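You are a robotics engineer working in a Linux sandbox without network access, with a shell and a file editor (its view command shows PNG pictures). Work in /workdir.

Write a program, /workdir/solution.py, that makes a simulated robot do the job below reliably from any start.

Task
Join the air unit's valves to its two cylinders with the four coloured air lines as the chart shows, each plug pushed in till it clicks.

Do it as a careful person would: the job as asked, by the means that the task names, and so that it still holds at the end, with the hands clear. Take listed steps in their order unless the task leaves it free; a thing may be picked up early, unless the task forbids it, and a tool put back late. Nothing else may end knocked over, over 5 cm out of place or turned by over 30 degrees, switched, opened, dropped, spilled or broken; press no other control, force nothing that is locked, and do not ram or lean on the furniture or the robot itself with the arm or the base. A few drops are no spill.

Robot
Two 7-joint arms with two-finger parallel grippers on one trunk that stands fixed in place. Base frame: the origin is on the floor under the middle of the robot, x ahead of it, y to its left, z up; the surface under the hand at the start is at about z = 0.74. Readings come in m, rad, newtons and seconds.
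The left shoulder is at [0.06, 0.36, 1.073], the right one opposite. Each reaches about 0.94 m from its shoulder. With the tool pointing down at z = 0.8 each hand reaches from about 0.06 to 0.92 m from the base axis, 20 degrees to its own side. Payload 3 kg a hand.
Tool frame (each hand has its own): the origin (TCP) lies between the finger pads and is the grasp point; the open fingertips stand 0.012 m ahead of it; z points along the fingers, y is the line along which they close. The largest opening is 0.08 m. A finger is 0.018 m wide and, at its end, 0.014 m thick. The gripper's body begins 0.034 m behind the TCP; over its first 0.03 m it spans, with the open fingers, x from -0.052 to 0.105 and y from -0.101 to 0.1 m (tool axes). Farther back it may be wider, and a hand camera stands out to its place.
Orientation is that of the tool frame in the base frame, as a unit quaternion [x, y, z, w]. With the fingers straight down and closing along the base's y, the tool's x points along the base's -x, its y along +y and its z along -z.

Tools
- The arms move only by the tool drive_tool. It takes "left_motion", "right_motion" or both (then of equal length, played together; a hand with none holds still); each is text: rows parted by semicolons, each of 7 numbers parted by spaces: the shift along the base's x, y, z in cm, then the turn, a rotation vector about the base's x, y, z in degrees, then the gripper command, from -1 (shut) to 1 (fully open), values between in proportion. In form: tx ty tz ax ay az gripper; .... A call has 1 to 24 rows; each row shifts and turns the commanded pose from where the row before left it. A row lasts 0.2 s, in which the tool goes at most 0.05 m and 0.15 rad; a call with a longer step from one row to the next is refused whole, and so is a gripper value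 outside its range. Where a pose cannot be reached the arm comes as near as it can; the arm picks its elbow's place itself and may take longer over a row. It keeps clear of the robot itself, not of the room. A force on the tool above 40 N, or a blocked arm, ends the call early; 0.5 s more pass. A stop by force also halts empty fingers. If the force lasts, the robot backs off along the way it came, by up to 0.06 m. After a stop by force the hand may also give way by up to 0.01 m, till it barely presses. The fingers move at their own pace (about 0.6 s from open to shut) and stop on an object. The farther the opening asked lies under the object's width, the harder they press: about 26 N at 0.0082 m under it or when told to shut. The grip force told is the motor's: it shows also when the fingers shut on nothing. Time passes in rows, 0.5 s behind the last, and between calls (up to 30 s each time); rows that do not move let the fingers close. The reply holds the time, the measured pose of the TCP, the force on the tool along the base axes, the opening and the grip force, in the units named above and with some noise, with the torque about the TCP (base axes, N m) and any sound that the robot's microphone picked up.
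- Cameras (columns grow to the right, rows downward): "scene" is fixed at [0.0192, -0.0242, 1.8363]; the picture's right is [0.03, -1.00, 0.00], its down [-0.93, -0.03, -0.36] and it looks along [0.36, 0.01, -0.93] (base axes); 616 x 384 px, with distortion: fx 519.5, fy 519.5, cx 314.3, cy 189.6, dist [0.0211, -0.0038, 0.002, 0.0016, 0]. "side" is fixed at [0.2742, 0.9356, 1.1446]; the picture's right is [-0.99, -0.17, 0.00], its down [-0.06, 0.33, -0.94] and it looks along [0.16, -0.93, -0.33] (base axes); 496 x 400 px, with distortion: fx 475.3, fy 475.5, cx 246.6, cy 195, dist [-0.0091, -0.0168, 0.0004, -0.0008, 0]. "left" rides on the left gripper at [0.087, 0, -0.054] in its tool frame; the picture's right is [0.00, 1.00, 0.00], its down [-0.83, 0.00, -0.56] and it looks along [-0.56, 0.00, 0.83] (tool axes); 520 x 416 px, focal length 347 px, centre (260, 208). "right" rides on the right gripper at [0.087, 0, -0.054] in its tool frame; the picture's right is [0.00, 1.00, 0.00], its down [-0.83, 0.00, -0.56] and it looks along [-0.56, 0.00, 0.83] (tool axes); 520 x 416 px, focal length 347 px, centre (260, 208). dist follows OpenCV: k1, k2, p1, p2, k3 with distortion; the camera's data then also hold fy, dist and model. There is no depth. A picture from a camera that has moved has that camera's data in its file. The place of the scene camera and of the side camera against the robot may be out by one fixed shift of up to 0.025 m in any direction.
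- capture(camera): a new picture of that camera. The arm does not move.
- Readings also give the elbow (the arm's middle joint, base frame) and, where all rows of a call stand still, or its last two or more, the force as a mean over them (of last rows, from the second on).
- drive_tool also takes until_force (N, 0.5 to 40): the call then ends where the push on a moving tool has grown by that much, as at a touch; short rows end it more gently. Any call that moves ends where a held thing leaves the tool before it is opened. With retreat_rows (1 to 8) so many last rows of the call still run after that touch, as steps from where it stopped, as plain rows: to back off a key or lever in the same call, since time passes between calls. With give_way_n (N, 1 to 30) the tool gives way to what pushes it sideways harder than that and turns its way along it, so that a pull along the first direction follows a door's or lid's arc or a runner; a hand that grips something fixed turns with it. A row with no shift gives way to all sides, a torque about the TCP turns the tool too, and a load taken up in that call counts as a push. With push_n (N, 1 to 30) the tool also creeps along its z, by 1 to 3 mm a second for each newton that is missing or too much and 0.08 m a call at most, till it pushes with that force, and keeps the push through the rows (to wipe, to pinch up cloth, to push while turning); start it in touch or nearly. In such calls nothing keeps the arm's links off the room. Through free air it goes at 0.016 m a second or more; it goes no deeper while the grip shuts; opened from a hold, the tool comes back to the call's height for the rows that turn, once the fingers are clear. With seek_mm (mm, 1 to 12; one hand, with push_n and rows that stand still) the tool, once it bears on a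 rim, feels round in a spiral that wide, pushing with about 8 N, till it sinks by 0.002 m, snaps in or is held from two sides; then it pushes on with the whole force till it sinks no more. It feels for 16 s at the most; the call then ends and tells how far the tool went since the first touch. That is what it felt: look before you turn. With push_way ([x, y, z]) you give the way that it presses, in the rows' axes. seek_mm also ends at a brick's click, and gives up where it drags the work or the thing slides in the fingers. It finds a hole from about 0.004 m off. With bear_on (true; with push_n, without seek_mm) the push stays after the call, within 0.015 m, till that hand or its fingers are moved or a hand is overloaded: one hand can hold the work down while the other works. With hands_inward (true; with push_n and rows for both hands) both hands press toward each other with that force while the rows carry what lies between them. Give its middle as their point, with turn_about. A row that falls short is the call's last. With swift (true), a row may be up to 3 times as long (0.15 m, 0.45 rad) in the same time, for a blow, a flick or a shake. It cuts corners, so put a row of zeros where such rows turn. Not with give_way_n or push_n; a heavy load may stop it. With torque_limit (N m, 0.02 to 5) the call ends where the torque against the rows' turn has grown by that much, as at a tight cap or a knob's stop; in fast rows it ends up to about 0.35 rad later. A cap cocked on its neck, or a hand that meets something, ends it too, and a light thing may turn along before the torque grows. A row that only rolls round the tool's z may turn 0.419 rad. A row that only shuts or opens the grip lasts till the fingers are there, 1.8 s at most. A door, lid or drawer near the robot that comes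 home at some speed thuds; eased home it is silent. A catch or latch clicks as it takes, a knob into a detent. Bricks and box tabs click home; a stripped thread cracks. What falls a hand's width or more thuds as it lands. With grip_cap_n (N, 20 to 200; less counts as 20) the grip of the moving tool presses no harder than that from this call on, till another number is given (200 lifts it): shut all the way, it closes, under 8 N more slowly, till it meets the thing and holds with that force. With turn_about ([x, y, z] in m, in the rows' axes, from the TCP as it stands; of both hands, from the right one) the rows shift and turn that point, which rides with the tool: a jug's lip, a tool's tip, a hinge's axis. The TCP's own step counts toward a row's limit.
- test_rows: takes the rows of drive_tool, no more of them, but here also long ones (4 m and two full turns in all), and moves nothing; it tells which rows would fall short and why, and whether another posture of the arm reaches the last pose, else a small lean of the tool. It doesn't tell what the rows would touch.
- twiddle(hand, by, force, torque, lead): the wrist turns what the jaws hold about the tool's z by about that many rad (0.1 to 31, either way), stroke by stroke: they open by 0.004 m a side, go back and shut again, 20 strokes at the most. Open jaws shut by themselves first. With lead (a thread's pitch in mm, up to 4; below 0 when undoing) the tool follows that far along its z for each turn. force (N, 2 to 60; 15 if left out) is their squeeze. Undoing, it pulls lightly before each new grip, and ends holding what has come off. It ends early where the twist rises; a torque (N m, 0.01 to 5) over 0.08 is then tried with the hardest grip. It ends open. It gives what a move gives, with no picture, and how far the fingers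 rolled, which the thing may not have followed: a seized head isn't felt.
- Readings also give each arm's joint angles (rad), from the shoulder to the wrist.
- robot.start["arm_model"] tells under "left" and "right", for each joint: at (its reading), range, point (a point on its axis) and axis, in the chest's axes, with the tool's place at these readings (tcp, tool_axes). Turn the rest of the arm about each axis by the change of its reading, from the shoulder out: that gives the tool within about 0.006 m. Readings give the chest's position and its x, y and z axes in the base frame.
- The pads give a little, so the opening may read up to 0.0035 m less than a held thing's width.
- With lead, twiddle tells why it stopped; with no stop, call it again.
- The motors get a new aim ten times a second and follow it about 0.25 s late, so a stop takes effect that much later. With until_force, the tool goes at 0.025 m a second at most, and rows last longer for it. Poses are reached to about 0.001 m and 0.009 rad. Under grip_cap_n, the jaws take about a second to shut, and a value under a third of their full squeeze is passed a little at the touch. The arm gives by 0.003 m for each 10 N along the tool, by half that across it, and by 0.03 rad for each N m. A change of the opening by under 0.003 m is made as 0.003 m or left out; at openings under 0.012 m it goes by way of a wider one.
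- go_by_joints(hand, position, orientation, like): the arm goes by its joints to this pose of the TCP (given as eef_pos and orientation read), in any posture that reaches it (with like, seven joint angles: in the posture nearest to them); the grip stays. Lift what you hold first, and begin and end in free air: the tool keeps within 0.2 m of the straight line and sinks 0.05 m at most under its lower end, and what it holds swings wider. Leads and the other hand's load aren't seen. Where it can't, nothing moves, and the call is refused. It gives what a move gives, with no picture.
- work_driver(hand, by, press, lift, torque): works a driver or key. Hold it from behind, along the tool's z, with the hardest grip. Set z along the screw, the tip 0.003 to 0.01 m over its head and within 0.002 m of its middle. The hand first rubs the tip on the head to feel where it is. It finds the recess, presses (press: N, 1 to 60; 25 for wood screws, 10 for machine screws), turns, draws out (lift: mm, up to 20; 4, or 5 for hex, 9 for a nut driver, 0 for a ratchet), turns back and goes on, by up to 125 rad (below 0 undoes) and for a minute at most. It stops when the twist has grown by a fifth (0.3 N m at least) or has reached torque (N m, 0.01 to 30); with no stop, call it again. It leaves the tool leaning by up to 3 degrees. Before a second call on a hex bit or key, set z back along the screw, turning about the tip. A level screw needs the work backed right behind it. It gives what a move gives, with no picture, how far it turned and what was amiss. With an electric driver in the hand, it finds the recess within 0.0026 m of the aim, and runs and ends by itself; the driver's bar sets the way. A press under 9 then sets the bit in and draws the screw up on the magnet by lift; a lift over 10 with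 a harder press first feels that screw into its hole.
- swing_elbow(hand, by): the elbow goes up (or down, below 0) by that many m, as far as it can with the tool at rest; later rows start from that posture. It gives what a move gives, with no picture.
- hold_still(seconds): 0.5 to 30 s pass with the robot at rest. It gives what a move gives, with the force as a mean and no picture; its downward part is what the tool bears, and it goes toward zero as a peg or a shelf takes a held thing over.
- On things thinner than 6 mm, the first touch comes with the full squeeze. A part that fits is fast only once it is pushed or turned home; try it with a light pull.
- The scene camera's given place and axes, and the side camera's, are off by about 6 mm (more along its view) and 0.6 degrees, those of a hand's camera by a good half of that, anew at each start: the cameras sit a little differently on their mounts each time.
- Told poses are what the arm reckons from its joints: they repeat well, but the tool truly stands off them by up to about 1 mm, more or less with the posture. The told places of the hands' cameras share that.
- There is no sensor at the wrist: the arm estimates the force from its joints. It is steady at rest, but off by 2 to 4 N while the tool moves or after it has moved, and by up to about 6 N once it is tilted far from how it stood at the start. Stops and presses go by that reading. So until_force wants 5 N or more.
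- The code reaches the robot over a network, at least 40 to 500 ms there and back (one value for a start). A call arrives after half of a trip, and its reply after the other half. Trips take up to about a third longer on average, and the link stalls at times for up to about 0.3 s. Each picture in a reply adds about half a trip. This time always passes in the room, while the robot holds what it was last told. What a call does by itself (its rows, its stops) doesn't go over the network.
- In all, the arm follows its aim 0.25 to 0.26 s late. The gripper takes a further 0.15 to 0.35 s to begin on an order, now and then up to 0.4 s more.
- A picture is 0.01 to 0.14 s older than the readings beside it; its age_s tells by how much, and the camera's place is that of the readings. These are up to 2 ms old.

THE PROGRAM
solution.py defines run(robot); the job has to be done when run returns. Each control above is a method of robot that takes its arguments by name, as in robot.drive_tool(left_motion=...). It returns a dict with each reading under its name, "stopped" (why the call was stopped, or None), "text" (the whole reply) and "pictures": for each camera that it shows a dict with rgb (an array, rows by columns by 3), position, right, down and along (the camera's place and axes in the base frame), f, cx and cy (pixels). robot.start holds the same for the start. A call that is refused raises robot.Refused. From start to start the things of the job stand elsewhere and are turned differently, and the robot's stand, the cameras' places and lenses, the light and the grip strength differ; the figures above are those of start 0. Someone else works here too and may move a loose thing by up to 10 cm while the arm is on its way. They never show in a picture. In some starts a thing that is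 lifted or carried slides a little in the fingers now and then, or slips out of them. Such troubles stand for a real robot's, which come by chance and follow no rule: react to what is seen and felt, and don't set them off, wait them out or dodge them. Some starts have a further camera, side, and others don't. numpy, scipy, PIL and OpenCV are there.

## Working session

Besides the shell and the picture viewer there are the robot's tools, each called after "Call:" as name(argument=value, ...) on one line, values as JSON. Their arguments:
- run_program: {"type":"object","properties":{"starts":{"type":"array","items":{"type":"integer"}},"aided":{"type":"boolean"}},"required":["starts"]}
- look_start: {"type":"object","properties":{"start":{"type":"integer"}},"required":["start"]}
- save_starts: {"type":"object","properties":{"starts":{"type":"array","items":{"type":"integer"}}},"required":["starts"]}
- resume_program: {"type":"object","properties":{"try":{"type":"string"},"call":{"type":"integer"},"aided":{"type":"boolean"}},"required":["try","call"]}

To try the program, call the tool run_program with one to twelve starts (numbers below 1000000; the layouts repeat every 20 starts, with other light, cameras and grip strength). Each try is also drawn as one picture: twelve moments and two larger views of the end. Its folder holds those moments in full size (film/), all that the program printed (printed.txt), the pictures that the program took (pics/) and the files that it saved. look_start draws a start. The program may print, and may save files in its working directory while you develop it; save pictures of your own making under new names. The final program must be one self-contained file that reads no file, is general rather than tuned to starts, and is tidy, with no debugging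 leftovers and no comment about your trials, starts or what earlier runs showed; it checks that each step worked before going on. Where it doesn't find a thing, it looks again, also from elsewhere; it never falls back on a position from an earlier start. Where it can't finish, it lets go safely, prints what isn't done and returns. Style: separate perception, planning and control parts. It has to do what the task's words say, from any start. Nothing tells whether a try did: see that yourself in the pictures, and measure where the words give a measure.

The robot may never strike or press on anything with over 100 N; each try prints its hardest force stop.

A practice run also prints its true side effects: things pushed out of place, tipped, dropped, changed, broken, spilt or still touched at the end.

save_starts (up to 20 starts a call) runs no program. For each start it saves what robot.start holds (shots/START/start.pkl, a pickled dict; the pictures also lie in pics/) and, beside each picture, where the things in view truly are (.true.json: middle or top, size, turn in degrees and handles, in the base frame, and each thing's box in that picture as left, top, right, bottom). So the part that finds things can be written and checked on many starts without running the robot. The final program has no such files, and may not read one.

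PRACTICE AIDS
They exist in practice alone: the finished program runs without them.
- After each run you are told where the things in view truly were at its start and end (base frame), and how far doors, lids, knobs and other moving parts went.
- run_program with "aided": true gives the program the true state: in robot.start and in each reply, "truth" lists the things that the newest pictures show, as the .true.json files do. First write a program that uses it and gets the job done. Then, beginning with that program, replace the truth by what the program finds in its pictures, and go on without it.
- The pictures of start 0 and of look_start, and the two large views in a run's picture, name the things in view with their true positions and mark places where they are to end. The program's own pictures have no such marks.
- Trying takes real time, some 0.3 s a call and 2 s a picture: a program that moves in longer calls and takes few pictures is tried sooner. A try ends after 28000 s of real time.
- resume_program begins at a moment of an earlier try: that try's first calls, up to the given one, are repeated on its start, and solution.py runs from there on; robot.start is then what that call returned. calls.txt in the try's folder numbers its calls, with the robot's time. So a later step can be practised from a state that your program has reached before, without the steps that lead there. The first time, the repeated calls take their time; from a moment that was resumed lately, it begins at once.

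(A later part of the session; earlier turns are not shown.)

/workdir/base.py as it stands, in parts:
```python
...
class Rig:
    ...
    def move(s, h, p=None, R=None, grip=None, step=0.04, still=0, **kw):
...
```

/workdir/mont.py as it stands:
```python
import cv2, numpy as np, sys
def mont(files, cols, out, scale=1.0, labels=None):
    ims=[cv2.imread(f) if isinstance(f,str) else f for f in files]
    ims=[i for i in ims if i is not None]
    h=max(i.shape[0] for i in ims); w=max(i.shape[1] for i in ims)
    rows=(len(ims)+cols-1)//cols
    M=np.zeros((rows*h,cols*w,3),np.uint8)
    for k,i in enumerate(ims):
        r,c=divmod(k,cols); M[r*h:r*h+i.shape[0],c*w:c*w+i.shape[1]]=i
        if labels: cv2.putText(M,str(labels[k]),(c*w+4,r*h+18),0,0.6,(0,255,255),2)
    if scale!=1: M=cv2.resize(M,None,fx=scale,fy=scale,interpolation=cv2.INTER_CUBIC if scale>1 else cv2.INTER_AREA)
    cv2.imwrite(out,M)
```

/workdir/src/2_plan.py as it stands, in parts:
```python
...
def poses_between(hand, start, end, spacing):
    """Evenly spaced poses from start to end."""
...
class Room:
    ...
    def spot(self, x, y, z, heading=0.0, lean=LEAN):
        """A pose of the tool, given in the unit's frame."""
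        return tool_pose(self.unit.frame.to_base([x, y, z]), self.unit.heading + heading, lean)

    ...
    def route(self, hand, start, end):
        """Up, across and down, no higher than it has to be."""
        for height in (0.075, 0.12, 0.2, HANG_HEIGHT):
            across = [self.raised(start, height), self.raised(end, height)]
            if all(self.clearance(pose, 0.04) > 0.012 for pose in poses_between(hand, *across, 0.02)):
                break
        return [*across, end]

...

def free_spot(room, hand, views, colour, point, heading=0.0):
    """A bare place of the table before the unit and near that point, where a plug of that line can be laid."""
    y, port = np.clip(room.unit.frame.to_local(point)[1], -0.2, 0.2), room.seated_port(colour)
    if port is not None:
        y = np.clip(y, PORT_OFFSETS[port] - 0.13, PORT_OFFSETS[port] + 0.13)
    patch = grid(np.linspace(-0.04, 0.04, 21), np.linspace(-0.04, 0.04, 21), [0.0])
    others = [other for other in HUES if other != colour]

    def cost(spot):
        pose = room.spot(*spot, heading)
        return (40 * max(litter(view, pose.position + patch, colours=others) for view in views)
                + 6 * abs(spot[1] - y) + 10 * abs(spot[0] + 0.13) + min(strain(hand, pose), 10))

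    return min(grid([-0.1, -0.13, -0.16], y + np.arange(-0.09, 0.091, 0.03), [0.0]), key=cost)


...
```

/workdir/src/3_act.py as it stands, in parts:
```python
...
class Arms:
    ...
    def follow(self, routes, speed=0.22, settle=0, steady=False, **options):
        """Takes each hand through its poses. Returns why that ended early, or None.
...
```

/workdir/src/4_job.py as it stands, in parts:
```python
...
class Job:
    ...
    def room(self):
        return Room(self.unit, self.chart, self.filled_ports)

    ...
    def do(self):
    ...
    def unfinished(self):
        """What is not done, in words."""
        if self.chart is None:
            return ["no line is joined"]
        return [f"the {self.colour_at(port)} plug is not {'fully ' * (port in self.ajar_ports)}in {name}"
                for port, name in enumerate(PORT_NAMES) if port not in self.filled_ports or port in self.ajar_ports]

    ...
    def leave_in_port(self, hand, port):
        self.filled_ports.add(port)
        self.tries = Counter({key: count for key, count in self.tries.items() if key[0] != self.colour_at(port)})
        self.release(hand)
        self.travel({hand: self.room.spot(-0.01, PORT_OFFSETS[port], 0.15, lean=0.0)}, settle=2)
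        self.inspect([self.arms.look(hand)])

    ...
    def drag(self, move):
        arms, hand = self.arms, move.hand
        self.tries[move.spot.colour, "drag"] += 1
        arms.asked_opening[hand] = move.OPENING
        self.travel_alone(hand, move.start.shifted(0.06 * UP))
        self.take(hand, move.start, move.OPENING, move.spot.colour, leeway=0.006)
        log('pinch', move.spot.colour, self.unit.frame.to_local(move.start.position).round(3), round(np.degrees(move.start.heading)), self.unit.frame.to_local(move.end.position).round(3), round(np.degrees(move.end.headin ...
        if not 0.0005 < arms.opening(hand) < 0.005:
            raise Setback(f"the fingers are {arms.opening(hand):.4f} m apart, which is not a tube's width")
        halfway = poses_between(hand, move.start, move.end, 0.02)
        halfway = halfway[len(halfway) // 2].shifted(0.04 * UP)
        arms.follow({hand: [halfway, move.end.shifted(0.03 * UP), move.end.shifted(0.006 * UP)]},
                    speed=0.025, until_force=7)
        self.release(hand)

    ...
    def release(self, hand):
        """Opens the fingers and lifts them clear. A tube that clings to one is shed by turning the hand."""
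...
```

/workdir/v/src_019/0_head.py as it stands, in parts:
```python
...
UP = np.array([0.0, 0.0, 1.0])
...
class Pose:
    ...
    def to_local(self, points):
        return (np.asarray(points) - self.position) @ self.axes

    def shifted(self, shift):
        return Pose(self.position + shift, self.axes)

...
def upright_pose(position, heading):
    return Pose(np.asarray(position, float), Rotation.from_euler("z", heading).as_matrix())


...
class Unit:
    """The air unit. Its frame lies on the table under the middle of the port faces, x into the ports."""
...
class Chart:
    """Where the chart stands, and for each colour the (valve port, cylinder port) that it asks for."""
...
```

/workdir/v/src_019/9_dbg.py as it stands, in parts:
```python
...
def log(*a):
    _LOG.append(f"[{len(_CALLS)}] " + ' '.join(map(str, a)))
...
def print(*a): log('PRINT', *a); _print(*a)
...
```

```bash
cd /workdir && tail -50 runs/023_start26/log.txt | cut -c1-260; ls runs/023_start26 runs/023_start26/pics | tail -40; cat pm.py dev.py t24.py
```

```text
[303] gap 0 [-0.2]
[303] gap 1 [0.]
[306] ends {'red': [(-0.143, 0.018, -72)], 'yellow': [(0.197, 0.159, -107)]}
[309] ends {'red': [(-0.143, 0.018, -72)], 'yellow': [(0.197, 0.159, -107)]}
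[312] ends {'red': [(-0.142, 0.018, -72)], 'yellow': [(0.198, 0.159, -108)]}
[315] ends {'red': [(-0.142, 0.018, -72)], 'yellow': [(0.198, 0.159, -108)]}
[315] moves [('red', 'left', False, 3, 1.0), ('red', 'right', False, 3, 2.9), ('red', 'left', False, None, 9.8), ('red', 'right', True, None, 10.0)]
[317] grasp red moved [0.7 0.7] skew 0 lean 6 open 0.026 cost 0.0 clear 0.0083
[320] down False [-0.2  0.9  0. ]
[323] held (array([-0.5, -0. , -1. ]), 0.5)
[325] touch [-12.    0.3   0.3] 0 True
[326]     heard: snap
[326] pushed 22 [-1.2  0.2  0.3] 1
[334] gap 1 [0.4]
[334] gap 2 [0.5]
[334] gap 3 [0.9]
[334] gap 5 [0.9]
[337] ends {'yellow': [(0.197, 0.159, -107)]}
[340] ends {'yellow': [(0.197, 0.159, -107)]}
[343] ends {'yellow': [(0.197, 0.158, -107)]}
[346] ends {'yellow': [(0.197, 0.158, -107)]}
[346] moves [('yellow', 'left', 4, 12.2), ('yellow', 'left', 3, 12.3), ('yellow', 'left', 5, 12.4), ('yellow', 'left', 5, 12.7)]
[350] down False [-0.2  0.3  0.5]
[351] pinch yellow [0.23  0.275 0.013] 69 [-0.136  0.14   0.016] -94 rest 0.122 opening 0.0022
[357] clinging [ 4.6 -1.   0.7] [0.067 0.214 0.051]
[364] ends {'yellow': [(0.111, 0.12, -75)]}
[367] ends {'yellow': [(0.111, 0.12, -75)]}
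[370] ends {'yellow': [(0.112, 0.119, -75)]}
[373] ends {'yellow': [(0.112, 0.119, -75)]}
[373] moves [('yellow', 'left', 5, 13.5), ('yellow', 'left', 6, 13.7), ('yellow', 'left', 6, 13.9), ('yellow', 'left', 6, 14.5)]
[377] down False [-0.2  0.2  0.4]
[378] pinch yellow [0.141 0.225 0.013] -11 [-0.13   0.14   0.016] -90 rest 0.164 opening 0.0
[378] PRINT Setback: the fingers are 0.0000 m apart, which is not a tube's width
[389] gap 0 [0.2]
[389] gap 1 [0.2]
[389] gap 2 [0.4]
[389] gap 3 [0.7]
[389] gap 5 [0.3]
[389] gap 6 [0.7]
[392] ends {'yellow': [(0.118, 0.121, -69)]}
[395] ends {'yellow': [(0.118, 0.121, -69)]}
[398] ends {'yellow': [(0.118, 0.121, -68)]}
[401] ends {'yellow': [(0.118, 0.121, -68)]}
[401] moves []
[404] ends {'yellow': [(0.118, 0.121, -67)]}
[407] ends {'yellow': [(0.118, 0.121, -67)]}
[410] ends {'yellow': [(0.118, 0.121, -67)]}
[413] ends {'yellow': [(0.118, 0.121, -67)]}
[413] moves []
[415] PRINT Not done: the yellow plug is not in 2A; the yellow plug is not in LIFT IN
422_left.json
422_left.png
423_right.json
423_right.png
439_left.json
439_left.png
440_right.json
440_right.png
442_left.json
442_left.png
443_right.json
443_right.png
445_left.json
445_left.png
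446_right.json
446_right.png
448_left.json
448_left.png
449_right.json
449_right.png
451_left.json
451_left.png
452_right.json
452_right.png
454_left.json
454_left.png
455_right.json
455_right.png
457_left.json
457_left.png
458_right.json
458_right.png
461_left.json
461_left.png
462_right.json
462_right.png
464_left.json
464_left.png
465_right.json
465_right.png
import sys; sys.path.insert(0,'/workdir')
from dev import *
from mont import mont
R=Run(sys.argv[1]); ns=[int(a) for a in sys.argv[2].split(',')]
ims=[];L=[]
for n in ns:
    while R.calls[n][0]!='capture': n-=1
    ims.append(R.picture(n)['file']); L.append(f'{n} {R.hand(n)}')
mont(ims,int(sys.argv[3]) if len(sys.argv)>3 else 3,'/workdir/v/m.png',float(sys.argv[4]) if len(sys.argv)>4 else 1.0,L)
import glob,pickle,numpy as np
src=''.join(open(f).read() for f in sorted(glob.glob('/workdir/src/[0-3]_*.py')))
exec(compile(src,'src','exec'))
def tool_of(l,h): return Pose(np.array(l[h+'_eef_pos']),Rotation.from_quat(l[h+'_orientation']).as_matrix())
def mkview(p,l,h,e=np.zeros(4)): return View(p,tool_of(l,h),l[h+'_opening'],e)
def survey(s):
    L=pickle.load(open(f'/workdir/runs/007_start{s}/log.pkl','rb'))
    E={}
    for h in HANDS: E[h]=find_mount_error([mkview(r['pictures'][h],l,h) for n,hh,r,l in L if n in('start','B') and hh in (h,None)])
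    return E,{(n,h):(mkview(r['pictures'][h],l,h,E[h]),r['truth']) for n,h,r,l in L[1:]}
import json,re,os
from PIL import Image
class Run:
    def __init__(s,d):
        s.d=d if os.path.isdir(d) else sorted(glob.glob('/workdir/runs/'+d+'*'))[0]
        s.L=pickle.load(open(s.d+'/log.pkl','rb')); s.calls=[None]+s.L['calls']; s.log=open(s.d+'/log.txt').read().splitlines()
        s.unit=Unit(upright_pose(*s.L['unit'])); c=s.L['chart']; s.chart=c and Chart(upright_pose(c[0],c[1]),c[2])
    def reading(s,n):
        while s.calls[n][0]=='capture' or 'left_eef_pos' not in s.calls[n][2]: n-=1
        return s.calls[n][2]
    def hand(s,n): return s.calls[n][1]['camera']
    def picture(s,n):
        F=sorted((f for f in glob.glob(s.d+'/pics/*.png') if not os.path.basename(f).startswith('000')),key=lambda f:int(os.path.basename(f).split('_')[0]))
        f=F[sum(c[0]=='capture' for c in s.calls[1:n])]; assert s.hand(n) in os.path.basename(f)
        j=json.load(open(f[:-3]+'json')); j['rgb']=np.array(Image.open(f).convert('RGB')); j['file']=f; return j
    def view(s,n): h=s.hand(n); return mkview(s.picture(n),s.reading(n),h,s.L['mount'][h])
    def marks(s,tag): return [(int(m.group(1)),m.group(2)) for l in s.log for m in [re.match(r'\[(\d+)\] '+tag+r'(.*)',l)] if m]
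    def true_plugs(s,n):
        out=[]
        for t in s.calls[n][2].get('truth',[]):
            if 'tube plug' in t['name']:
                h=np.radians(t['yaw']+90); p=np.radians(t['tilt']-90); out.append(Plug(t['name'].split()[0],np.array(t['centre'])-0.0065*direction(h,p),h,p))
        return out
def outline(im,view,plug,col,z=1):
    f=plug_frame(plug)
    for part in (PLUG_SLEEVE,PLUG_BODY,PLUG_NUT):
        cv2.polylines(im,[cv2.convexHull(np.rint(view.project(f.to_base(plug_part_points(part)))*z).astype(np.int32))],True,col,1)
from dev import *
import json,sys
U=json.load(open('v/units.json'))
np.set_printoptions(precision=3,suppress=True)
for s in map(int,sys.argv[2:]):
    E,V=survey(s); views=[V['B',h][0] for h in HANDS]
    unit=Unit(upright_pose([*U[str(s%20)],0.74],0)); chart=read_chart(V['chart','left'][0],0.74)
    ends={c:find_loose_ends(views,c,unit,chart,set()) for c in HUES}; room=Room(unit,chart,set()); c=sys.argv[1]
    print('layout',s%20,U[str(s%20)])
    for e in ends[c]:
        print(' end',unit.frame.to_local(e.plug.centre),round(np.degrees(e.plug.heading)),'curl',round(e.curl,2))
        for h in HANDS:
            g=plan_grasp(h,e.plug,e.view,room)
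            if g: print('   ',h,'cost',round(g.cost,2),'lean',round(np.degrees(g.lean)),'lift',round(strain(h,*lifting_route(room,g.pose)),2),[f"{m.port}:{m.cost:.1f}" for m in plan_carries(c,ends,room) if m.end is e and m.hand==h and not m.backward])
```

```bash
cd /workdir && python3 pm.py runs/023_start26 336,339,342,345,363,366,369,372 4 0.8 && ls runs/023_start26 runs/023_start26/film
```

```text
runs/023_start26:
calls.txt
film
film.png
log.pkl
log.txt
pics
printed.txt
solution.py

runs/023_start26/film:
00_0s.png
01_38s.png
02_70s.png
03_109s.png
04_162s.png
05_202s.png
06_287s.png
07_361s.png
08_504s.png
09_711s.png
10_796s.png
11_901s.png
```

View /workdir/v/m.png

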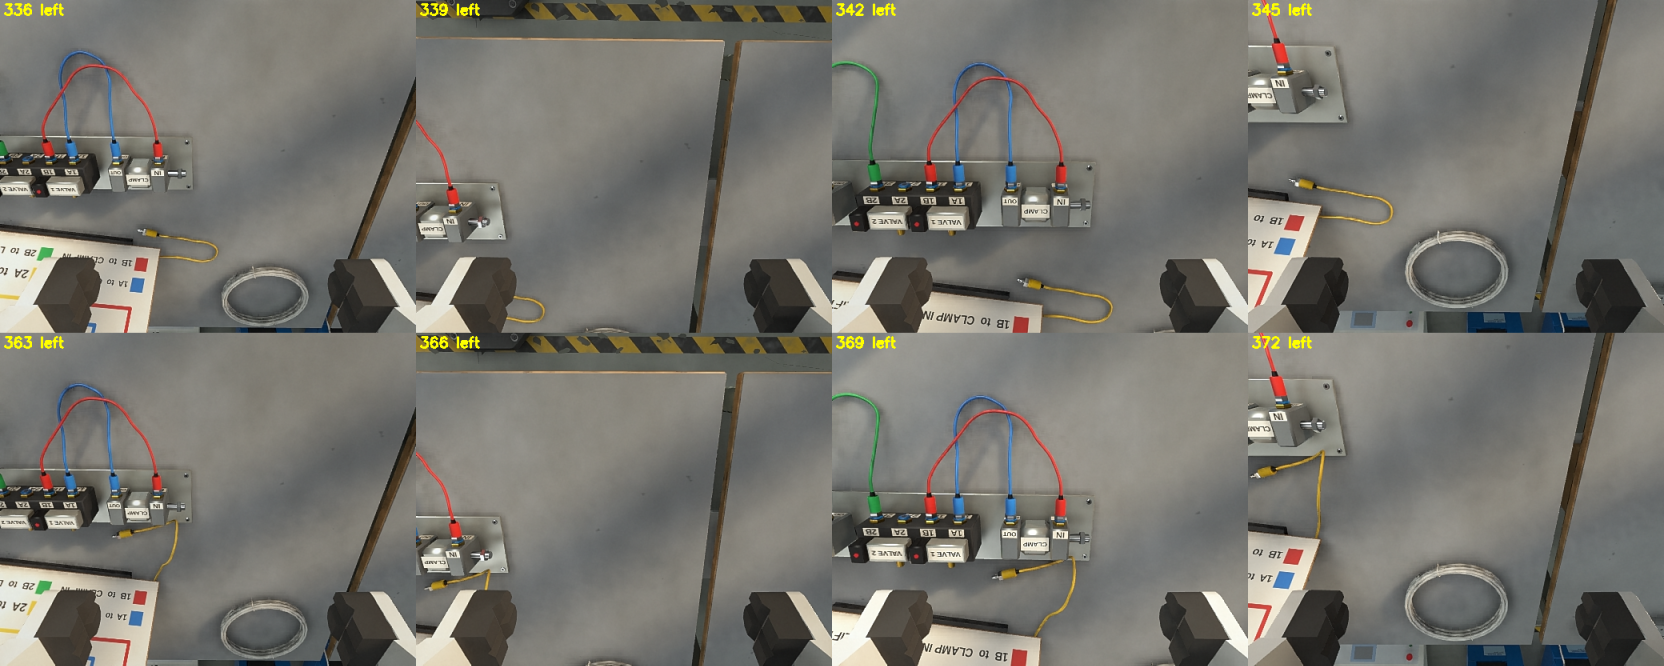

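```bash
cd /workdir && cat expL.py; echo ------; cat expH.py | head -40; cat v/units.json; grep -n "^34[0-9] " runs/023_start26/calls.txt | cut -c1-150; head -3 runs/023_start26/calls.txt | cut -c1-200
```

```text
import pickle
OUT=[]
def log(*a): pass
def variant(name, a):
    return {
     'A': [(-0.065,a,0.37),(-0.065,a,0.31),(-0.15,0.75*a,0.215),(-0.15,0,0.095)],
     'B': [(-0.05,a+0.01,0.37),(-0.05,a+0.01,0.345),(-0.075,a-0.015,0.32),(-0.135,a-0.065,0.275),(-0.15,a-0.10,0.19),(-0.14,0,0.095)],
     'C': [(-0.075,a+0.02,0.37),(-0.075,a+0.02,0.345),(-0.08,a-0.02,0.32),(-0.10,a-0.09,0.275),(-0.13,max(a-0.13,0),0.19),(-0.14,0,0.095)],
    }[name]
def carry(self, move):
    arms, hand, colour = self.arms, move.hand, move.end.plug.colour
    grasp = self.pick_up(move); room=self.room; F=self.unit.frame
    if move.port is None or grasp.lean < 0:
        self.lay_down(hand, colour); return
    if room.seated_port(colour) is None:
        other, = set(self.chart.lines[colour]) - {move.port}
        y0=PORT_OFFSETS[move.port]; span=PORT_OFFSETS[other]-y0; s=np.sign(span)
        a=0.11 if abs(span)<0.1 else 0.19
        def free():
            tp=arms.pose(hand).position
            P=[t for t in arms.reading.get('truth',[]) if t['name']==colour+' tube plug']
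            if not P: return None
            t=max(P,key=lambda t:np.linalg.norm(np.array(t['centre'])-tp)); q=F.to_local(t['centre']); h=F.to_local(tp)
            return (q[0],s*(q[1]-y0),q[2],s*np.degrees(wrapped(np.radians(t['yaw']+90))),t['tilt']-90,h[0],s*(h[1]-y0),h[2],arms.reading['time'])
        def sample(n):
            out=[free()]
            for i in range(n): arms.drive({hand:[np.zeros(6)]}); out.append(free())
            return out
        def at(x,y,z): return room.spot(x,y0+s*y,z,lean=LEAN if z>0.25 else -LEAN)
        def lift_off(p):
            arms.go({hand:[p.shifted((0.345-0.37)*UP)]},speed=0.015)
            arms.go({hand:[p]},speed=0.05)
        route=lifting_route(room,grasp.pose)
        k=next(i for i,p in enumerate(route) if F.to_local(p.position)[2]>0.3)
        arms.go({hand:route[:k]+[route[k].shifted(-0.07*UP)]},speed=0.15,steady=True)
        lift_off(route[k]); rec=dict(colour=colour,hand=hand,port=move.port,a=a,lift=sample(3),trials=[]); OUT.append(rec)
        rest=route[k+1:]
        order='ABCABC'[(len(OUT)+SEED)%3:][:3]
        for i,name in enumerate(order):
            V=[at(*p) for p in variant(name,a)]
            if strain(hand,*V)==np.inf: rec['trials'].append((name,'far')); continue
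            arms.go({hand:rest+V[:1]},speed=0.2,steady=True); rest=[]
            sw=sample(2)
            arms.go({hand:V[1:]},speed=0.12,steady=True); low=free()
            arms.go({hand:[room.spot(-0.055,y0,0.075),room.spot(-0.047,y0,0.049)]},speed=0.12); end=free()
            rec['trials'].append((name,sw,low,end)); pickle.dump(OUT,open('out.pkl','wb'))
            if i<2:
                top=room.spot(-0.07,y0+s*0.08,0.37)
                arms.go({hand:[room.spot(-0.08,y0,0.1),top.shifted(-0.07*UP)]},speed=0.15,steady=True); lift_off(top)
    self.plug_in(hand, grasp, move.port)
Job.carry=carry
Job.MOST_ROUNDS=10
_run=run
def run(robot):
    global SEED
    SEED=int(robot.start['left_eef_pos'][0]*1e4)
    _run(robot)
------
def run(robot):
    arms = Arms(robot); h='right'
    arms.asked_opening[h]=0.0
    p0=arms.pose(h)
    for f in (20,25,30):
        arms.drive({h:[np.zeros(6)]*8},push_n=f,push_way=[1.0,0,0])
        print(f,((arms.pose(h).position-p0.position)*1000).round(1),arms.reading[h+'_contact_force'],arms.clicks,arms.reading['time'],[l[:260] for l in arms.reading['text'].splitlines() if not l.startswith(('left_','right_','chest','time','truth'))][:3])
        if arms.clicks: break
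{"0": [0.4428, -0.0104], "1": [0.4928, -0.0104], "2": [0.4428, -0.1104], "3": [0.5428000000000001, 0.0396], "4": [0.5428000000000001, 0.0396], "5": [0.4428, 0.08960000000000001], "6": [0.5928, 0.0396], "7": [0.5928, 0.08960000000000001], "8": [0.4928, 0.0396], "9": [0.4928, -0.0604], "10": [0.5928, -0.0104], "11": [0.5428000000000001, 0.0396], "12": [0.4428, -0.0604], "13": [0.4928, -0.1104], "14": [0.4428, 0.08960000000000001], "15": [0.4428, -0.1104], "16": [0.4928, 0.08960000000000001], "17": [0.5428000000000001, -0.0604], "18": [0.4428, -0.0604], "19": [0.4928, -0.1104]}340:340 738.0 s capture
341:341 742.3 s drive_tool
342:342 742.6 s capture
343:343 743.1 s capture
344:344 747.5 s drive_tool
345:345 748.0 s capture
346:346 748.5 s capture
347:347 755.4 s drive_tool
348:348 757.0 s drive_tool
349:349 758.8 s drive_tool
1 0.2 s capture
2 0.7 s capture
3 3.7 s drive_tool
```

```bash
cd /workdir && cp -r src v/src_023 && python3 - <<'E'
import re
p='src/2_plan.py'; s=open(p).read()
s=s.replace('''def free_spot(room, hand''','''def dragging_route(room, hand, start, end):
    """A low arc to just over the end; from behind the ports it goes out and round the unit."""
    x, y, _ = room.unit.frame.to_local(start.position)
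    if x > 0:
        y, heading = np.sign(y) * max(abs(y), 0.35), start.heading - room.unit.heading
        beside, before = (room.spot(along, y, 0.05, heading, 0.0) for along in (min(x, 0.15), -0.06))
        way = [*room.route(hand, start, beside)[:-1], before]
    else:
        between = poses_between(hand, start, end, 0.02)
        way = [between[len(between) // 2].shifted(0.04 * UP)]
    return [*way, end.shifted(0.03 * UP), end.shifted(0.006 * UP)]


def free_spot(room, hand''')
open(p,'w').write(s)
p='src/4_job.py'; s=open(p).read()
old=s[s.index("        halfway = poses_between(hand, move.start"):s.index("        self.release(hand)\n\n    def lay_down")]
s=s.replace(old,'''        arms.follow({hand: dragging_route(self.room, hand, move.start, move.end)}, speed=0.025, until_force=7)
''')
open(p,'w').write(s)
E
python3 - <<'E'
import pickle
L=pickle.load(open('/workdir/runs/023_start26/log.pkl','rb'))
open('/workdir/expR.py','w').write(f'''
from numpy import array
def run(robot):
    job = Job(robot)
    job.arms.mount_error = { {h:list(map(float,v)) for h,v in L['mount'].items()} !r}
    job.arms.mount_error = {{h: np.array(v) for h, v in job.arms.mount_error.items()}}
    job.unit = Unit(upright_pose({list(map(float,L['unit'][0]))}, {float(L['unit'][1])}))
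    job.chart = Chart(upright_pose({list(map(float,L['chart'][0]))}, {float(L['chart'][1])}), { {c:tuple(map(int,v)) for c,v in L['chart'][2].items()} !r})
    job.filled_ports = {{0,1,2,3,5,6}}
    job.find_unit = job.measure_unit = job.read_chart = lambda: None
    job.do()
    print(job.unfinished())
''')
E
cat expR.py; ./mkexp.sh expR.py
```

```text
from numpy import array
def run(robot):
    job = Job(robot)
    job.arms.mount_error = {'left': [-0.004473187641359799, -0.0024093618648995245, 0.007124565110448801, 0.005762731991957567], 'right': [0.0008315160074381387, -0.00148017684364629, -0.0014114195711224468, -0.0038671804065060615]}
    job.arms.mount_error = {h: np.array(v) for h, v in job.arms.mount_error.items()}
    job.unit = Unit(upright_pose([0.5926012471685727, 0.039394623654702456, 0.7396061658771166], 0.0029401141557459216))
    job.chart = Chart(upright_pose([0.8932947238582452, -0.008307753046088669, 0.7396061658771166], -0.1478591954296352), {'red': (3, 0), 'yellow': (4, 7), 'green': (5, 6), 'blue': (2, 1)})
    job.filled_ports = {0,1,2,3,5,6}
    job.find_unit = job.measure_unit = job.read_chart = lambda: None
    job.do()
    print(job.unfinished())
```

Call:
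resume_program(try="023_start26", call=344, aided=true)

```text
start 26: the program ran to its end; ended at 1673 s after 363 calls; force stops 0; side effects: none; picture: runs/024_start26/film.png
truly, at the start (base frame, m): blue air line middle [0.454, -0.204, 0.743]; blue tube plug middle [0.548, -0.229, 0.747], turned -118.0 degrees; blue tube plug middle [0.528, -0.268, 0.747], turned -118.0 degrees; red air line middle [0.515, 0.421, 0.743]; red tube plug middle [0.578, 0.495, 0.747], turned -53.0 degrees; red tube plug middle [0.605, 0.46, 0.747], turned -53.0 degrees; yellow air line middle [0.665, 0.351, 0.743]; yellow tube plug middle [0.763, 0.35, 0.747], turned -103.0 degrees; yellow tube plug middle [0.753, 0.307, 0.747], turned -103.0 degrees; green air line middle [0.622, -0.291, 0.743]; green tube plug middle [0.716, -0.267, 0.747], turned -89.0 degrees; green tube plug middle [0.717, -0.31, 0.747], turned -89.0 degrees; air line chart middle [0.876, -0.005, 0.875], turned -98.0 degrees
truly, at the end (base frame, m): blue air line middle [0.49, 0.13, 0.761]; blue tube plug middle [0.582, 0.168, 0.782], turned -90.0 degrees; blue tube plug middle [0.582, 0.097, 0.782], turned -90.0 degrees; red air line middle [0.502, 0.149, 0.763]; red tube plug middle [0.581, 0.236, 0.781], turned -91.0 degrees; red tube plug middle [0.581, 0.059, 0.782], turned -90.0 degrees; yellow air line middle [0.5, -0.059, 0.769]; yellow tube plug middle [0.581, -0.156, 0.782], turned 91.0 degrees; yellow tube plug middle [0.581, 0.021, 0.782], turned 90.0 degrees; green air line middle [0.49, -0.052, 0.76]; green tube plug middle [0.581, -0.017, 0.782], turned -90.0 degrees; green tube plug middle [0.58, -0.088, 0.782], turned -90.0 degrees
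llow plug has slid between the fingers
gap 0 [1.2]
gap 1 [0.1]
gap 2 [0.3]
gap 3 [0.7]
gap 4 [0.2]
gap 5 [0.5]
gap 6 [1.4]
ends {'yellow': [(-0.123, -0.18, -36)]}
moves [('yellow', 'left', False, 7, 1.3), ('yellow', 'left', 4, 4.6), ('yellow', 'right', 5, 4.7), ('yellow', 'right', 5, 4.7)]
grasp yellow moved [-0.4  1.3] skew 0 lean 6 open 0.026 cost 0.0 clear 0.0101
down False [0.5 0.9 0.2]
held (array([ 0.2,  0. , -1. ]), 7.0)
Setback: the yellow plug has slid between the fingers
gap 0 [1.1]
gap 1 [0.1]
gap 2 [0.2]
gap 3 [0.7]
gap 4 [-0.1]
gap 5 [0.3]
gap 6 [1.3]
ends {'yellow': [(-0.122, -0.18, -36)]}
moves [('yellow', 'left', 4, 4.6), ('yellow', 'right', 5, 4.7), ('yellow', 'right', 5, 4.7), ('yellow', 'left', 5, 4.8)]
down False [-0.5  0.3  0.3]
pinch yellow [-0.175 -0.05   0.013] -112 [-0.13  -0.089  0.016] -90 rest 0.132 opening 0.0022
ends {'yellow': [(-0.049, -0.205, -30)]}
moves [('yellow', 'left', 2, 4.8), ('yellow', 'right', 3, 5.0), ('yellow', 'right', 3, 5.0), ('yellow', 'left', 2, 5.0)]
down False [0.4 0.4 0.1]
pinch yellow [-0.097 -0.162  0.013] -24 [-0.161 -0.142  0.016] -20 rest 0.048 opening 0.0025
ends {'yellow': [(-0.107, -0.17, -32)]}
moves [('yellow', 'right', 5, 6.3), ('yellow', 'right', False, 7, 0.9), ('yellow', 'left', 5, 6.4), ('yellow', 'right', 5, 6.5)]
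down False [ 0.2 -0.1  0.5]
pinch yellow [-0.167 -0.036  0.013] 58 [-0.13  -0.089  0.016] 90 rest 0.146 opening 0.0022
ends {'yellow': [(-0.048, -0.219, -35)]}
moves [('yellow', 'right', 3, 6.5), ('yellow', 'right', 3, 6.5), ('yellow', 'right', 3, 6.6), ('yellow', 'right', 2, 6.1)]
down False [ 0.3 -0.   0.4]
pinch yellow [-0.109 -0.152  0.013] -30 [-0.165 -0.111  0.016] -33 rest 0.076 opening 0.0022
ends {'yellow': [(-0.082, -0.14, -6)]}
moves [('yellow', 'right', 2, 6.9), ('yellow', 'right', 2, 7.0), ('yellow', 'right', 2, 7.0), ('yellow', 'left', 2, 7.1)]
down False [-0.3  0.1  0.1]
pinch yellow [-0.141 -0.118  0.013] -6 [-0.161 -0.142  0.016] -20 rest 0.048 opening 0.0029
ends {'yellow': [(-0.124, -0.15, -36)]}
moves [('yellow', 'right', False, 7, 1.1), ('yellow', 'left', False, 7, 1.4), ('yellow', 'left', 3, 7.9), ('yellow', 'left', 3, 8.1)]
grasp yellow moved [-0.   1.6] skew -24 lean 17 open 0.03 cost 1.51 clear 0.0087
down False [-0.4  0.5 -0.3]
held (array([-0.5,  0. , -1.6]), 0.5)
touch [-12.6   0.3  -1. ] 0 True
pushed 22 [-1.4  0.8  0.7] 1
gap 5 []
gap 6 [2.]
gap 7 [1.]
gap 0 [1.3]
gap 1 [0.3]
gap 2 [0.5]
gap 3 [1.1]
gap 4 [0.3]
gap 5 [0.7]
gap 6 [2.2]
gap 7 [1.]
[]
```

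```bash
cd /workdir && grep -v '^gap' runs/024_start26/printed.txt | cut -c1-200; ls runs/024_start26/pics | wc -l
```

```text
ends {'yellow': [(0.197, 0.159, -107)]}
ends {'yellow': [(0.197, 0.159, -107)]}
ends {'yellow': [(0.197, 0.158, -108)]}
ends {'yellow': [(0.197, 0.158, -108)]}
moves [('yellow', 'left', 4, 12.2), ('yellow', 'left', 3, 12.3), ('yellow', 'left', 5, 12.4), ('yellow', 'left', 5, 12.7)]
down False [0.3 0.1 0.4]
pinch yellow [0.23  0.275 0.013] 68 [-0.136  0.14   0.016] -94 rest 0.122 opening 0.0022
ends {'yellow': [(-0.068, 0.222, 42), (-0.032, 0.251, 62)]}
moves [('yellow', 'left', False, 4, 8.7), ('yellow', 'left', False, 4, 9.1), ('yellow', 'left', False, 4, 9.6), ('yellow', 'left', True, None, 12.4)]
grasp yellow moved [ 1.3 -0.1] skew -36 lean 6 open 0.042 cost 3.54 clear 0.0021
down False [0.6 0.5 1.9]
held (array([2. , 0. , 0.7]), 8.0)
Setback: the yellow plug has slid between the fingers
ends {'yellow': [(-0.147, -0.181, -49), (-0.159, -0.02, -2)]}
moves [('yellow', 'right', False, 4, 2.9), ('yellow', 'right', False, 4, 3.3), ('yellow', 'right', False, 7, 3.6), ('yellow', 'left', False, 7, 3.7)]
grasp yellow moved [-0.2  0.6] skew 0 lean 6 open 0.026 cost 0.0 clear 0.0773
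down False [-0.2 -0.3  0. ]
held (array([0.1, 0. , 0. ]), 1.0)
touch [-11.6  -0.1   0.6] 0 True
pushed 22 [-0.4  0.8  0.4] 1
ends {'yellow': [(-0.147, -0.186, -81)]}
moves [('yellow', 'left', False, 7, 1.3), ('yellow', 'right', False, 7, 2.7), ('yellow', 'right', True, None, 9.7), ('yellow', 'left', False, None, 10.1)]
grasp yellow moved [0.3 1.3] skew 0 lean 6 open 0.026 cost 0.0 clear 0.015
down False [ 0.2 -0.1  0.3]
held (array([ 1. , -0. , -0.6]), 12.0)
Setback: the yellow plug has slid between the fingers
ends {'yellow': [(-0.124, -0.184, -53)]}
moves [('yellow', 'right', False, 7, 1.3), ('yellow', 'left', False, 7, 1.7), ('yellow', 'right', False, None, 10.2), ('yellow', 'right', True, None, 10.2)]
grasp yellow moved [-0.1  1.2] skew 24 lean 6 open 0.035 cost 0.42 clear 0.0185
down False [-0.   0.5  0. ]
held (array([-0.4,  0. , -2.2]), 9.0)
Setback: the yellow plug has slid between the fingers
ends {'yellow': [(-0.123, -0.182, -48)]}
moves [('yellow', 'right', False, 7, 1.2), ('yellow', 'left', False, 7, 1.5), ('yellow', 'right', 4, 2.8), ('yellow', 'left', 4, 3.0)]
grasp yellow moved [0.1 1.4] skew 12 lean 6 open 0.03 cost 0.21 clear 0.0105
down False [-0.1  0.1 -0.7]
held (array([-0.7,  0. , -2.5]), 11.0)
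Setback: the yellow plug has slid between the fingers
ends {'yellow': [(-0.123, -0.183, -46)]}
moves [('yellow', 'left', False, 7, 1.5), ('yellow', 'right', 4, 2.8), ('yellow', 'left', 4, 3.0), ('yellow', 'right', 5, 3.1)]
grasp yellow moved [-0.3  1. ] skew 12 lean 6 open 0.03 cost 0.21 clear 0.0109
down False [ 0.3 -0.3  0.5]
held (array([-0. ,  0. , -1.4]), 7.0)
Setback: the yellow plug has slid between the fingers
ends {'yellow': [(-0.121, -0.181, -46)]}
moves [('yellow', 'right', 4, 2.7), ('yellow', 'right', 4, 2.8), ('yellow', 'left', 4, 2.9), ('yellow', 'right', 3, 2.9)]
down False [0.2 0.3 0.2]
pinch yellow [-0.179 -0.059  0.013] 92 [-0.139 -0.089  0.016] 96 rest 0.118 opening 0.0018
ends {'yellow': [(-0.056, -0.192, -32)]}
moves [('yellow', 'right', 2, 2.9), ('yellow', 'right', 2, 2.9), ('yellow', 'right', 2, 3.0), ('yellow', 'left', 2, 3.2)]
down True [1.  0.1 3.5]
pinch yellow [-0.099 -0.147  0.013] -30 [-0.161 -0.142  0.016] -20 rest 0.048 opening 0.0022
ends {'yellow': [(-0.1, -0.171, -28)]}
moves [('yellow', 'right', False, 7, 0.9), ('yellow', 'left', False, 7, 1.3), ('yellow', 'right', 5, 4.7), ('yellow', 'left', 5, 4.8)]
grasp yellow moved [-0.3  1.2] skew 0 lean 6 open 0.026 cost 0.0 clear 0.0083
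down False [ 0.2 -0.3  0. ]
held (array([ 0. , -0. , -1.5]), 10.5)
Setback: the yellow plug has slid between the fingers
ends {'yellow': [(-0.123, -0.18, -36)]}
moves [('yellow', 'left', False, 7, 1.3), ('yellow', 'left', 4, 4.6), ('yellow', 'right', 5, 4.7), ('yellow', 'right', 5, 4.7)]
grasp yellow moved [-0.4  1.3] skew 0 lean 6 open 0.026 cost 0.0 clear 0.0101
down False [0.5 0.9 0.2]
held (array([ 0.2,  0. , -1. ]), 7.0)
Setback: the yellow plug has slid between the fingers
ends {'yellow': [(-0.122, -0.18, -36)]}
moves [('yellow', 'left', 4, 4.6), ('yellow', 'right', 5, 4.7), ('yellow', 'right', 5, 4.7), ('yellow', 'left', 5, 4.8)]
down False [-0.5  0.3  0.3]
pinch yellow [-0.175 -0.05   0.013] -112 [-0.13  -0.089  0.016] -90 rest 0.132 opening 0.0022
ends {'yellow': [(-0.049, -0.205, -30)]}
moves [('yellow', 'left', 2, 4.8), ('yellow', 'right', 3, 5.0), ('yellow', 'right', 3, 5.0), ('yellow', 'left', 2, 5.0)]
down False [0.4 0.4 0.1]
pinch yellow [-0.097 -0.162  0.013] -24 [-0.161 -0.142  0.016] -20 rest 0.048 opening 0.0025
ends {'yellow': [(-0.107, -0.17, -32)]}
moves [('yellow', 'right', 5, 6.3), ('yellow', 'right', False, 7, 0.9), ('yellow', 'left', 5, 6.4), ('yellow', 'right', 5, 6.5)]
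down False [ 0.2 -0.1  0.5]
pinch yellow [-0.167 -0.036  0.013] 58 [-0.13  -0.089  0.016] 90 rest 0.146 opening 0.0022
ends {'yellow': [(-0.048, -0.219, -35)]}
moves [('yellow', 'right', 3, 6.5), ('yellow', 'right', 3, 6.5), ('yellow', 'right', 3, 6.6), ('yellow', 'right', 2, 6.1)]
down False [ 0.3 -0.   0.4]
pinch yellow [-0.109 -0.152  0.013] -30 [-0.165 -0.111  0.016] -33 rest 0.076 opening 0.0022
ends {'yellow': [(-0.082, -0.14, -6)]}
moves [('yellow', 'right', 2, 6.9), ('yellow', 'right', 2, 7.0), ('yellow', 'right', 2, 7.0), ('yellow', 'left', 2, 7.1)]
down False [-0.3  0.1  0.1]
pinch yellow [-0.141 -0.118  0.013] -6 [-0.161 -0.142  0.016] -20 rest 0.048 opening 0.0029
ends {'yellow': [(-0.124, -0.15, -36)]}
moves [('yellow', 'right', False, 7, 1.1), ('yellow', 'left', False, 7, 1.4), ('yellow', 'left', 3, 7.9), ('yellow', 'left', 3, 8.1)]
grasp yellow moved [-0.   1.6] skew -24 lean 17 open 0.03 cost 1.51 clear 0.0087
down False [-0.4  0.5 -0.3]
held (array([-0.5,  0. , -1.6]), 0.5)
touch [-12.6   0.3  -1. ] 0 True
pushed 22 [-1.4  0.8  0.7] 1
[]
152
```

View /workdir/runs/024_start26/film.png

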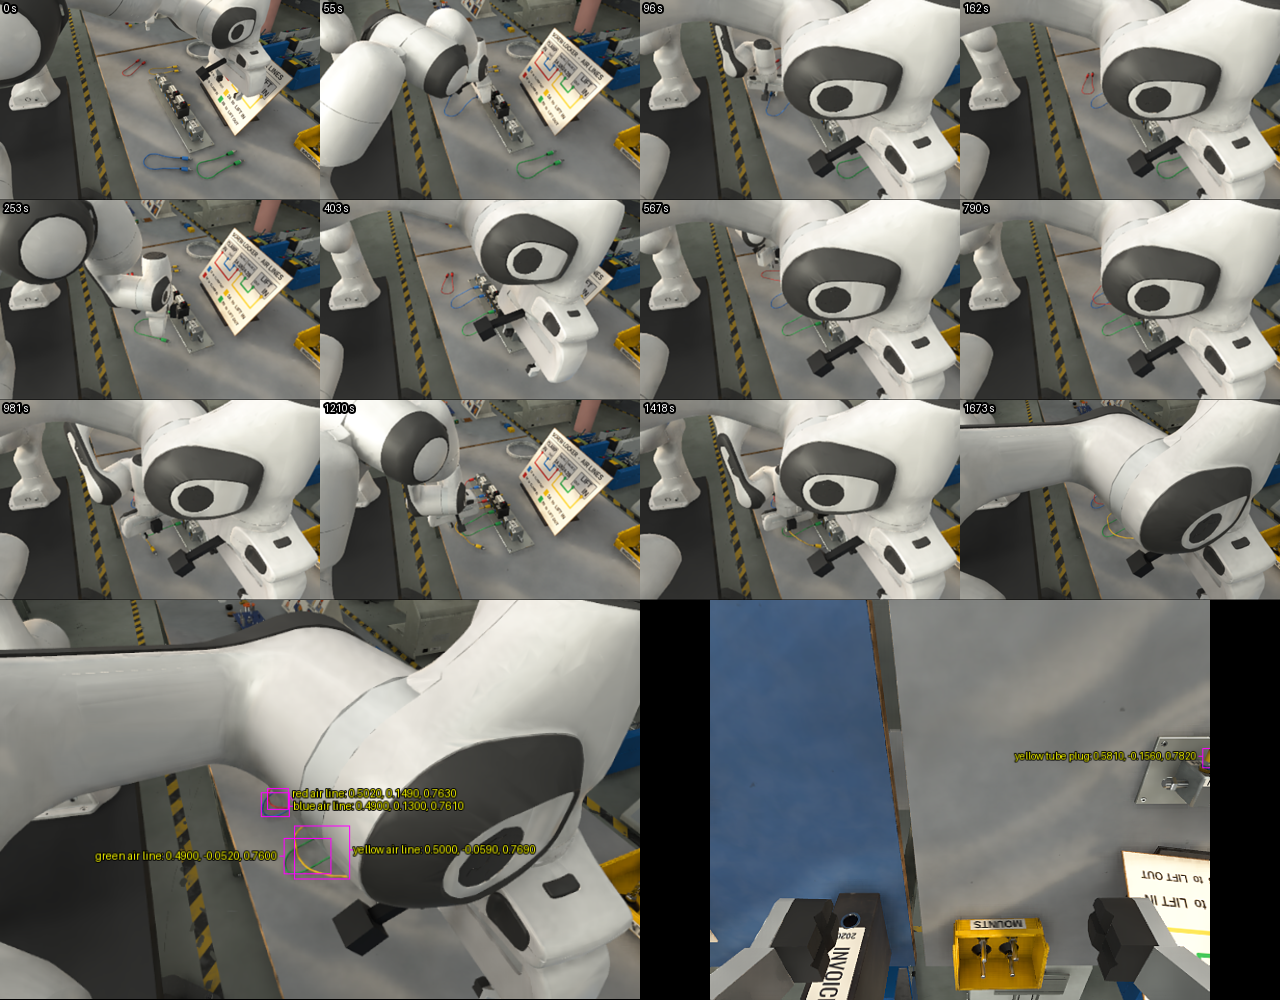

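```bash
cd /workdir && ls runs/024_start26/pics | head -80 | tr '\n' ' '; echo; sed -n '1,3p;344,420p' runs/024_start26/calls.txt | tr '\n' ';' | cut -c1-3000; cat t25.py; cat mont.py
```

```text
396_left.json 396_left.png 397_right.json 397_right.png 399_left.json 399_left.png 400_right.json 400_right.png 402_left.json 402_left.png 403_right.json 403_right.png 405_left.json 405_left.png 406_right.json 406_right.png 427_left.json 427_left.png 428_right.json 428_right.png 430_left.json 430_left.png 440_left.json 440_left.png 453_left.json 453_left.png 454_right.json 454_right.png 456_left.json 456_left.png 457_right.json 457_right.png 459_right.json 459_right.png 470_right.json 470_right.png 481_right.json 481_right.png 483_left.json 483_left.png 484_right.json 484_right.png 487_left.json 487_left.png 493_left.json 493_left.png 505_left.json 505_left.png 506_right.json 506_right.png 509_left.json 509_left.png 510_right.json 510_right.png 512_right.json 512_right.png 518_right.json 518_right.png 530_left.json 530_left.png 531_right.json 531_right.png 533_left.json 533_left.png 534_right.json 534_right.png 538_right.json 538_right.png 544_right.json 544_right.png 556_left.json 556_left.png 557_right.json 557_right.png 559_left.json 559_left.png 560_right.json 560_right.png 563_left.json 563_left.png 
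1 0.2 s capture;2 0.7 s capture;3 3.7 s drive_tool;344 747.5 s drive_tool;345 749.9 s drive_tool;346 750.3 s capture;347 750.9 s capture;348 753.5 s drive_tool;349 753.9 s capture;350 754.4 s capture;351 758.8 s drive_tool;352 759.2 s capture;353 759.6 s capture;354 764.1 s drive_tool;355 764.4 s capture;356 764.9 s capture;357 771.9 s drive_tool;358 773.6 s drive_tool;359 775.4 s drive_tool;360 776.8 s drive_tool;361 778.6 s drive_tool;362 784.3 s drive_tool;363 790.1 s drive_tool;364 795.7 s drive_tool;365 801.3 s drive_tool;366 806.9 s drive_tool;367 809.4 s drive_tool;368 811.6 s drive_tool;369 815.2 s drive_tool;370 817.5 s drive_tool;371 823.1 s drive_tool;372 828.7 s drive_tool;373 831.3 s drive_tool;374 835.4 s drive_tool;375 835.7 s capture;376 836.2 s capture;377 839.5 s drive_tool;378 839.8 s capture;379 842.1 s drive_tool;380 844.0 s drive_tool;381 845.7 s drive_tool;382 847.5 s drive_tool;383 851.4 s drive_tool;384 856.6 s drive_tool;385 861.4 s drive_tool;386 867.1 s drive_tool;387 869.2 s drive_tool;388 869.5 s capture;389 872.0 s drive_tool;390 874.3 s drive_tool;391 876.1 s drive_tool;392 879.8 s drive_tool;393 882.0 s drive_tool;394 887.6 s drive_tool;395 893.3 s drive_tool;396 895.9 s drive_tool;397 897.1 s drive_tool;398 900.8 s drive_tool;399 904.1 s drive_tool;400 904.4 s capture;401 904.9 s capture;402 907.8 s drive_tool;403 908.2 s capture;404 908.7 s capture;405 912.5 s drive_tool;406 912.8 s capture;407 914.9 s drive_tool;408 916.7 s drive_tool;409 918.1 s drive_tool;410 920.0 s drive_tool;411 923.9 s drive_tool;412 929.0 s drive_tool;413 932.4 s drive_tool;414 938.0 s drive_tool;415 940.1 s drive_tool;416 940.5 s capture;417 942.6 s drive_tool;418 945.2 s drive_tool;419 947.6 s drive_tool;420 950.1 s drive_tool;
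import sys; sys.path.insert(0,'/workdir')
from dev import *
R=Run(sys.argv[1]); print({h:(e*1000).round(1) for h,e in R.L['mount'].items()})
tiles=[]
for n in map(int,sys.argv[2].split(',')):
    v=R.view(n); m=max((k,t) for k,t in R.marks('grasp') if k<n)[1].split()
    colour=m[0]; skew=np.radians(float(m[m.index('skew')+1])); lean=np.radians(float(m[m.index('lean')+1]))
    ft=0.012*np.cos(lean)+0.009*abs(np.sin(lean)); grip=np.array([0.012*skew**2-0.002,0,ft+0.0022-PLUG_RADIUS])
    g=Grasp(None,lean,grip,0,0); e=held_plug(v.tool,g,colour); f=find_held_plug(v,e)
    z=5; im=cv2.resize(R.picture(n)['rgb'],None,fx=z,fy=z,interpolation=cv2.INTER_CUBIC); im=cv2.copyMakeBorder(im,0,100,0,0,cv2.BORDER_CONSTANT)
    im2=im.copy()
    outline(im2,v,e,(255,0,255),z)
    if f: outline(im2,v,f,(0,255,255),z)
    c=int(v.project(e.centre)[0]*z)
    t=np.vstack([x[290*z:436*z,c-130:c+130] for x in (im,im2)]).copy(); cv2.putText(t,f'{n} {R.hand(n)}',(5,20),0,0.7,(255,255,255),2); tiles.append(t)
    print(n,R.hand(n),colour,round(v.opening,4),f and ((1000*(plug_frame(f).to_local(v.tool.position)-grip)).round(1),np.degrees(f.pitch).round(1)))
Image.fromarray(np.hstack(tiles)).save('v/m.png')
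import cv2, numpy as np, sys
def mont(files, cols, out, scale=1.0, labels=None):
    ims=[cv2.imread(f) if isinstance(f,str) else f for f in files]
    ims=[i for i in ims if i is not None]
    h=max(i.shape[0] for i in ims); w=max(i.shape[1] for i in ims)
    rows=(len(ims)+cols-1)//cols
    M=np.zeros((rows*h,cols*w,3),np.uint8)
    for k,i in enumerate(ims):
        r,c=divmod(k,cols); M[r*h:r*h+i.shape[0],c*w:c*w+i.shape[1]]=i
        if labels: cv2.putText(M,str(labels[k]),(c*w+4,r*h+18),0,0.6,(0,255,255),2)
    if scale!=1: M=cv2.resize(M,None,fx=scale,fy=scale,interpolation=cv2.INTER_CUBIC if scale>1 else cv2.INTER_AREA)
    cv2.imwrite(out,M)
```

```bash
cd /workdir && python3 - <<'E'
import cv2,numpy as np
from mont import mont
d='runs/024_start26/pics/'
fs=['430_left','440_left','470_right','487_left','493_left','512_right','518_right','538_right','544_right','563_left']
ims=[]
for f in fs:
    im=cv2.imread(d+f+'.png')
    ims.append(cv2.resize(im[216:416,160:360] if f[:3] in('440','470','493','518','544') else im[116:316,160:360],None,fx=1.7,fy=1.7,interpolation=cv2.INTER_CUBIC))
mont(ims,5,'v/m.png',1.0,fs)
E
```

```text
(no output)
```

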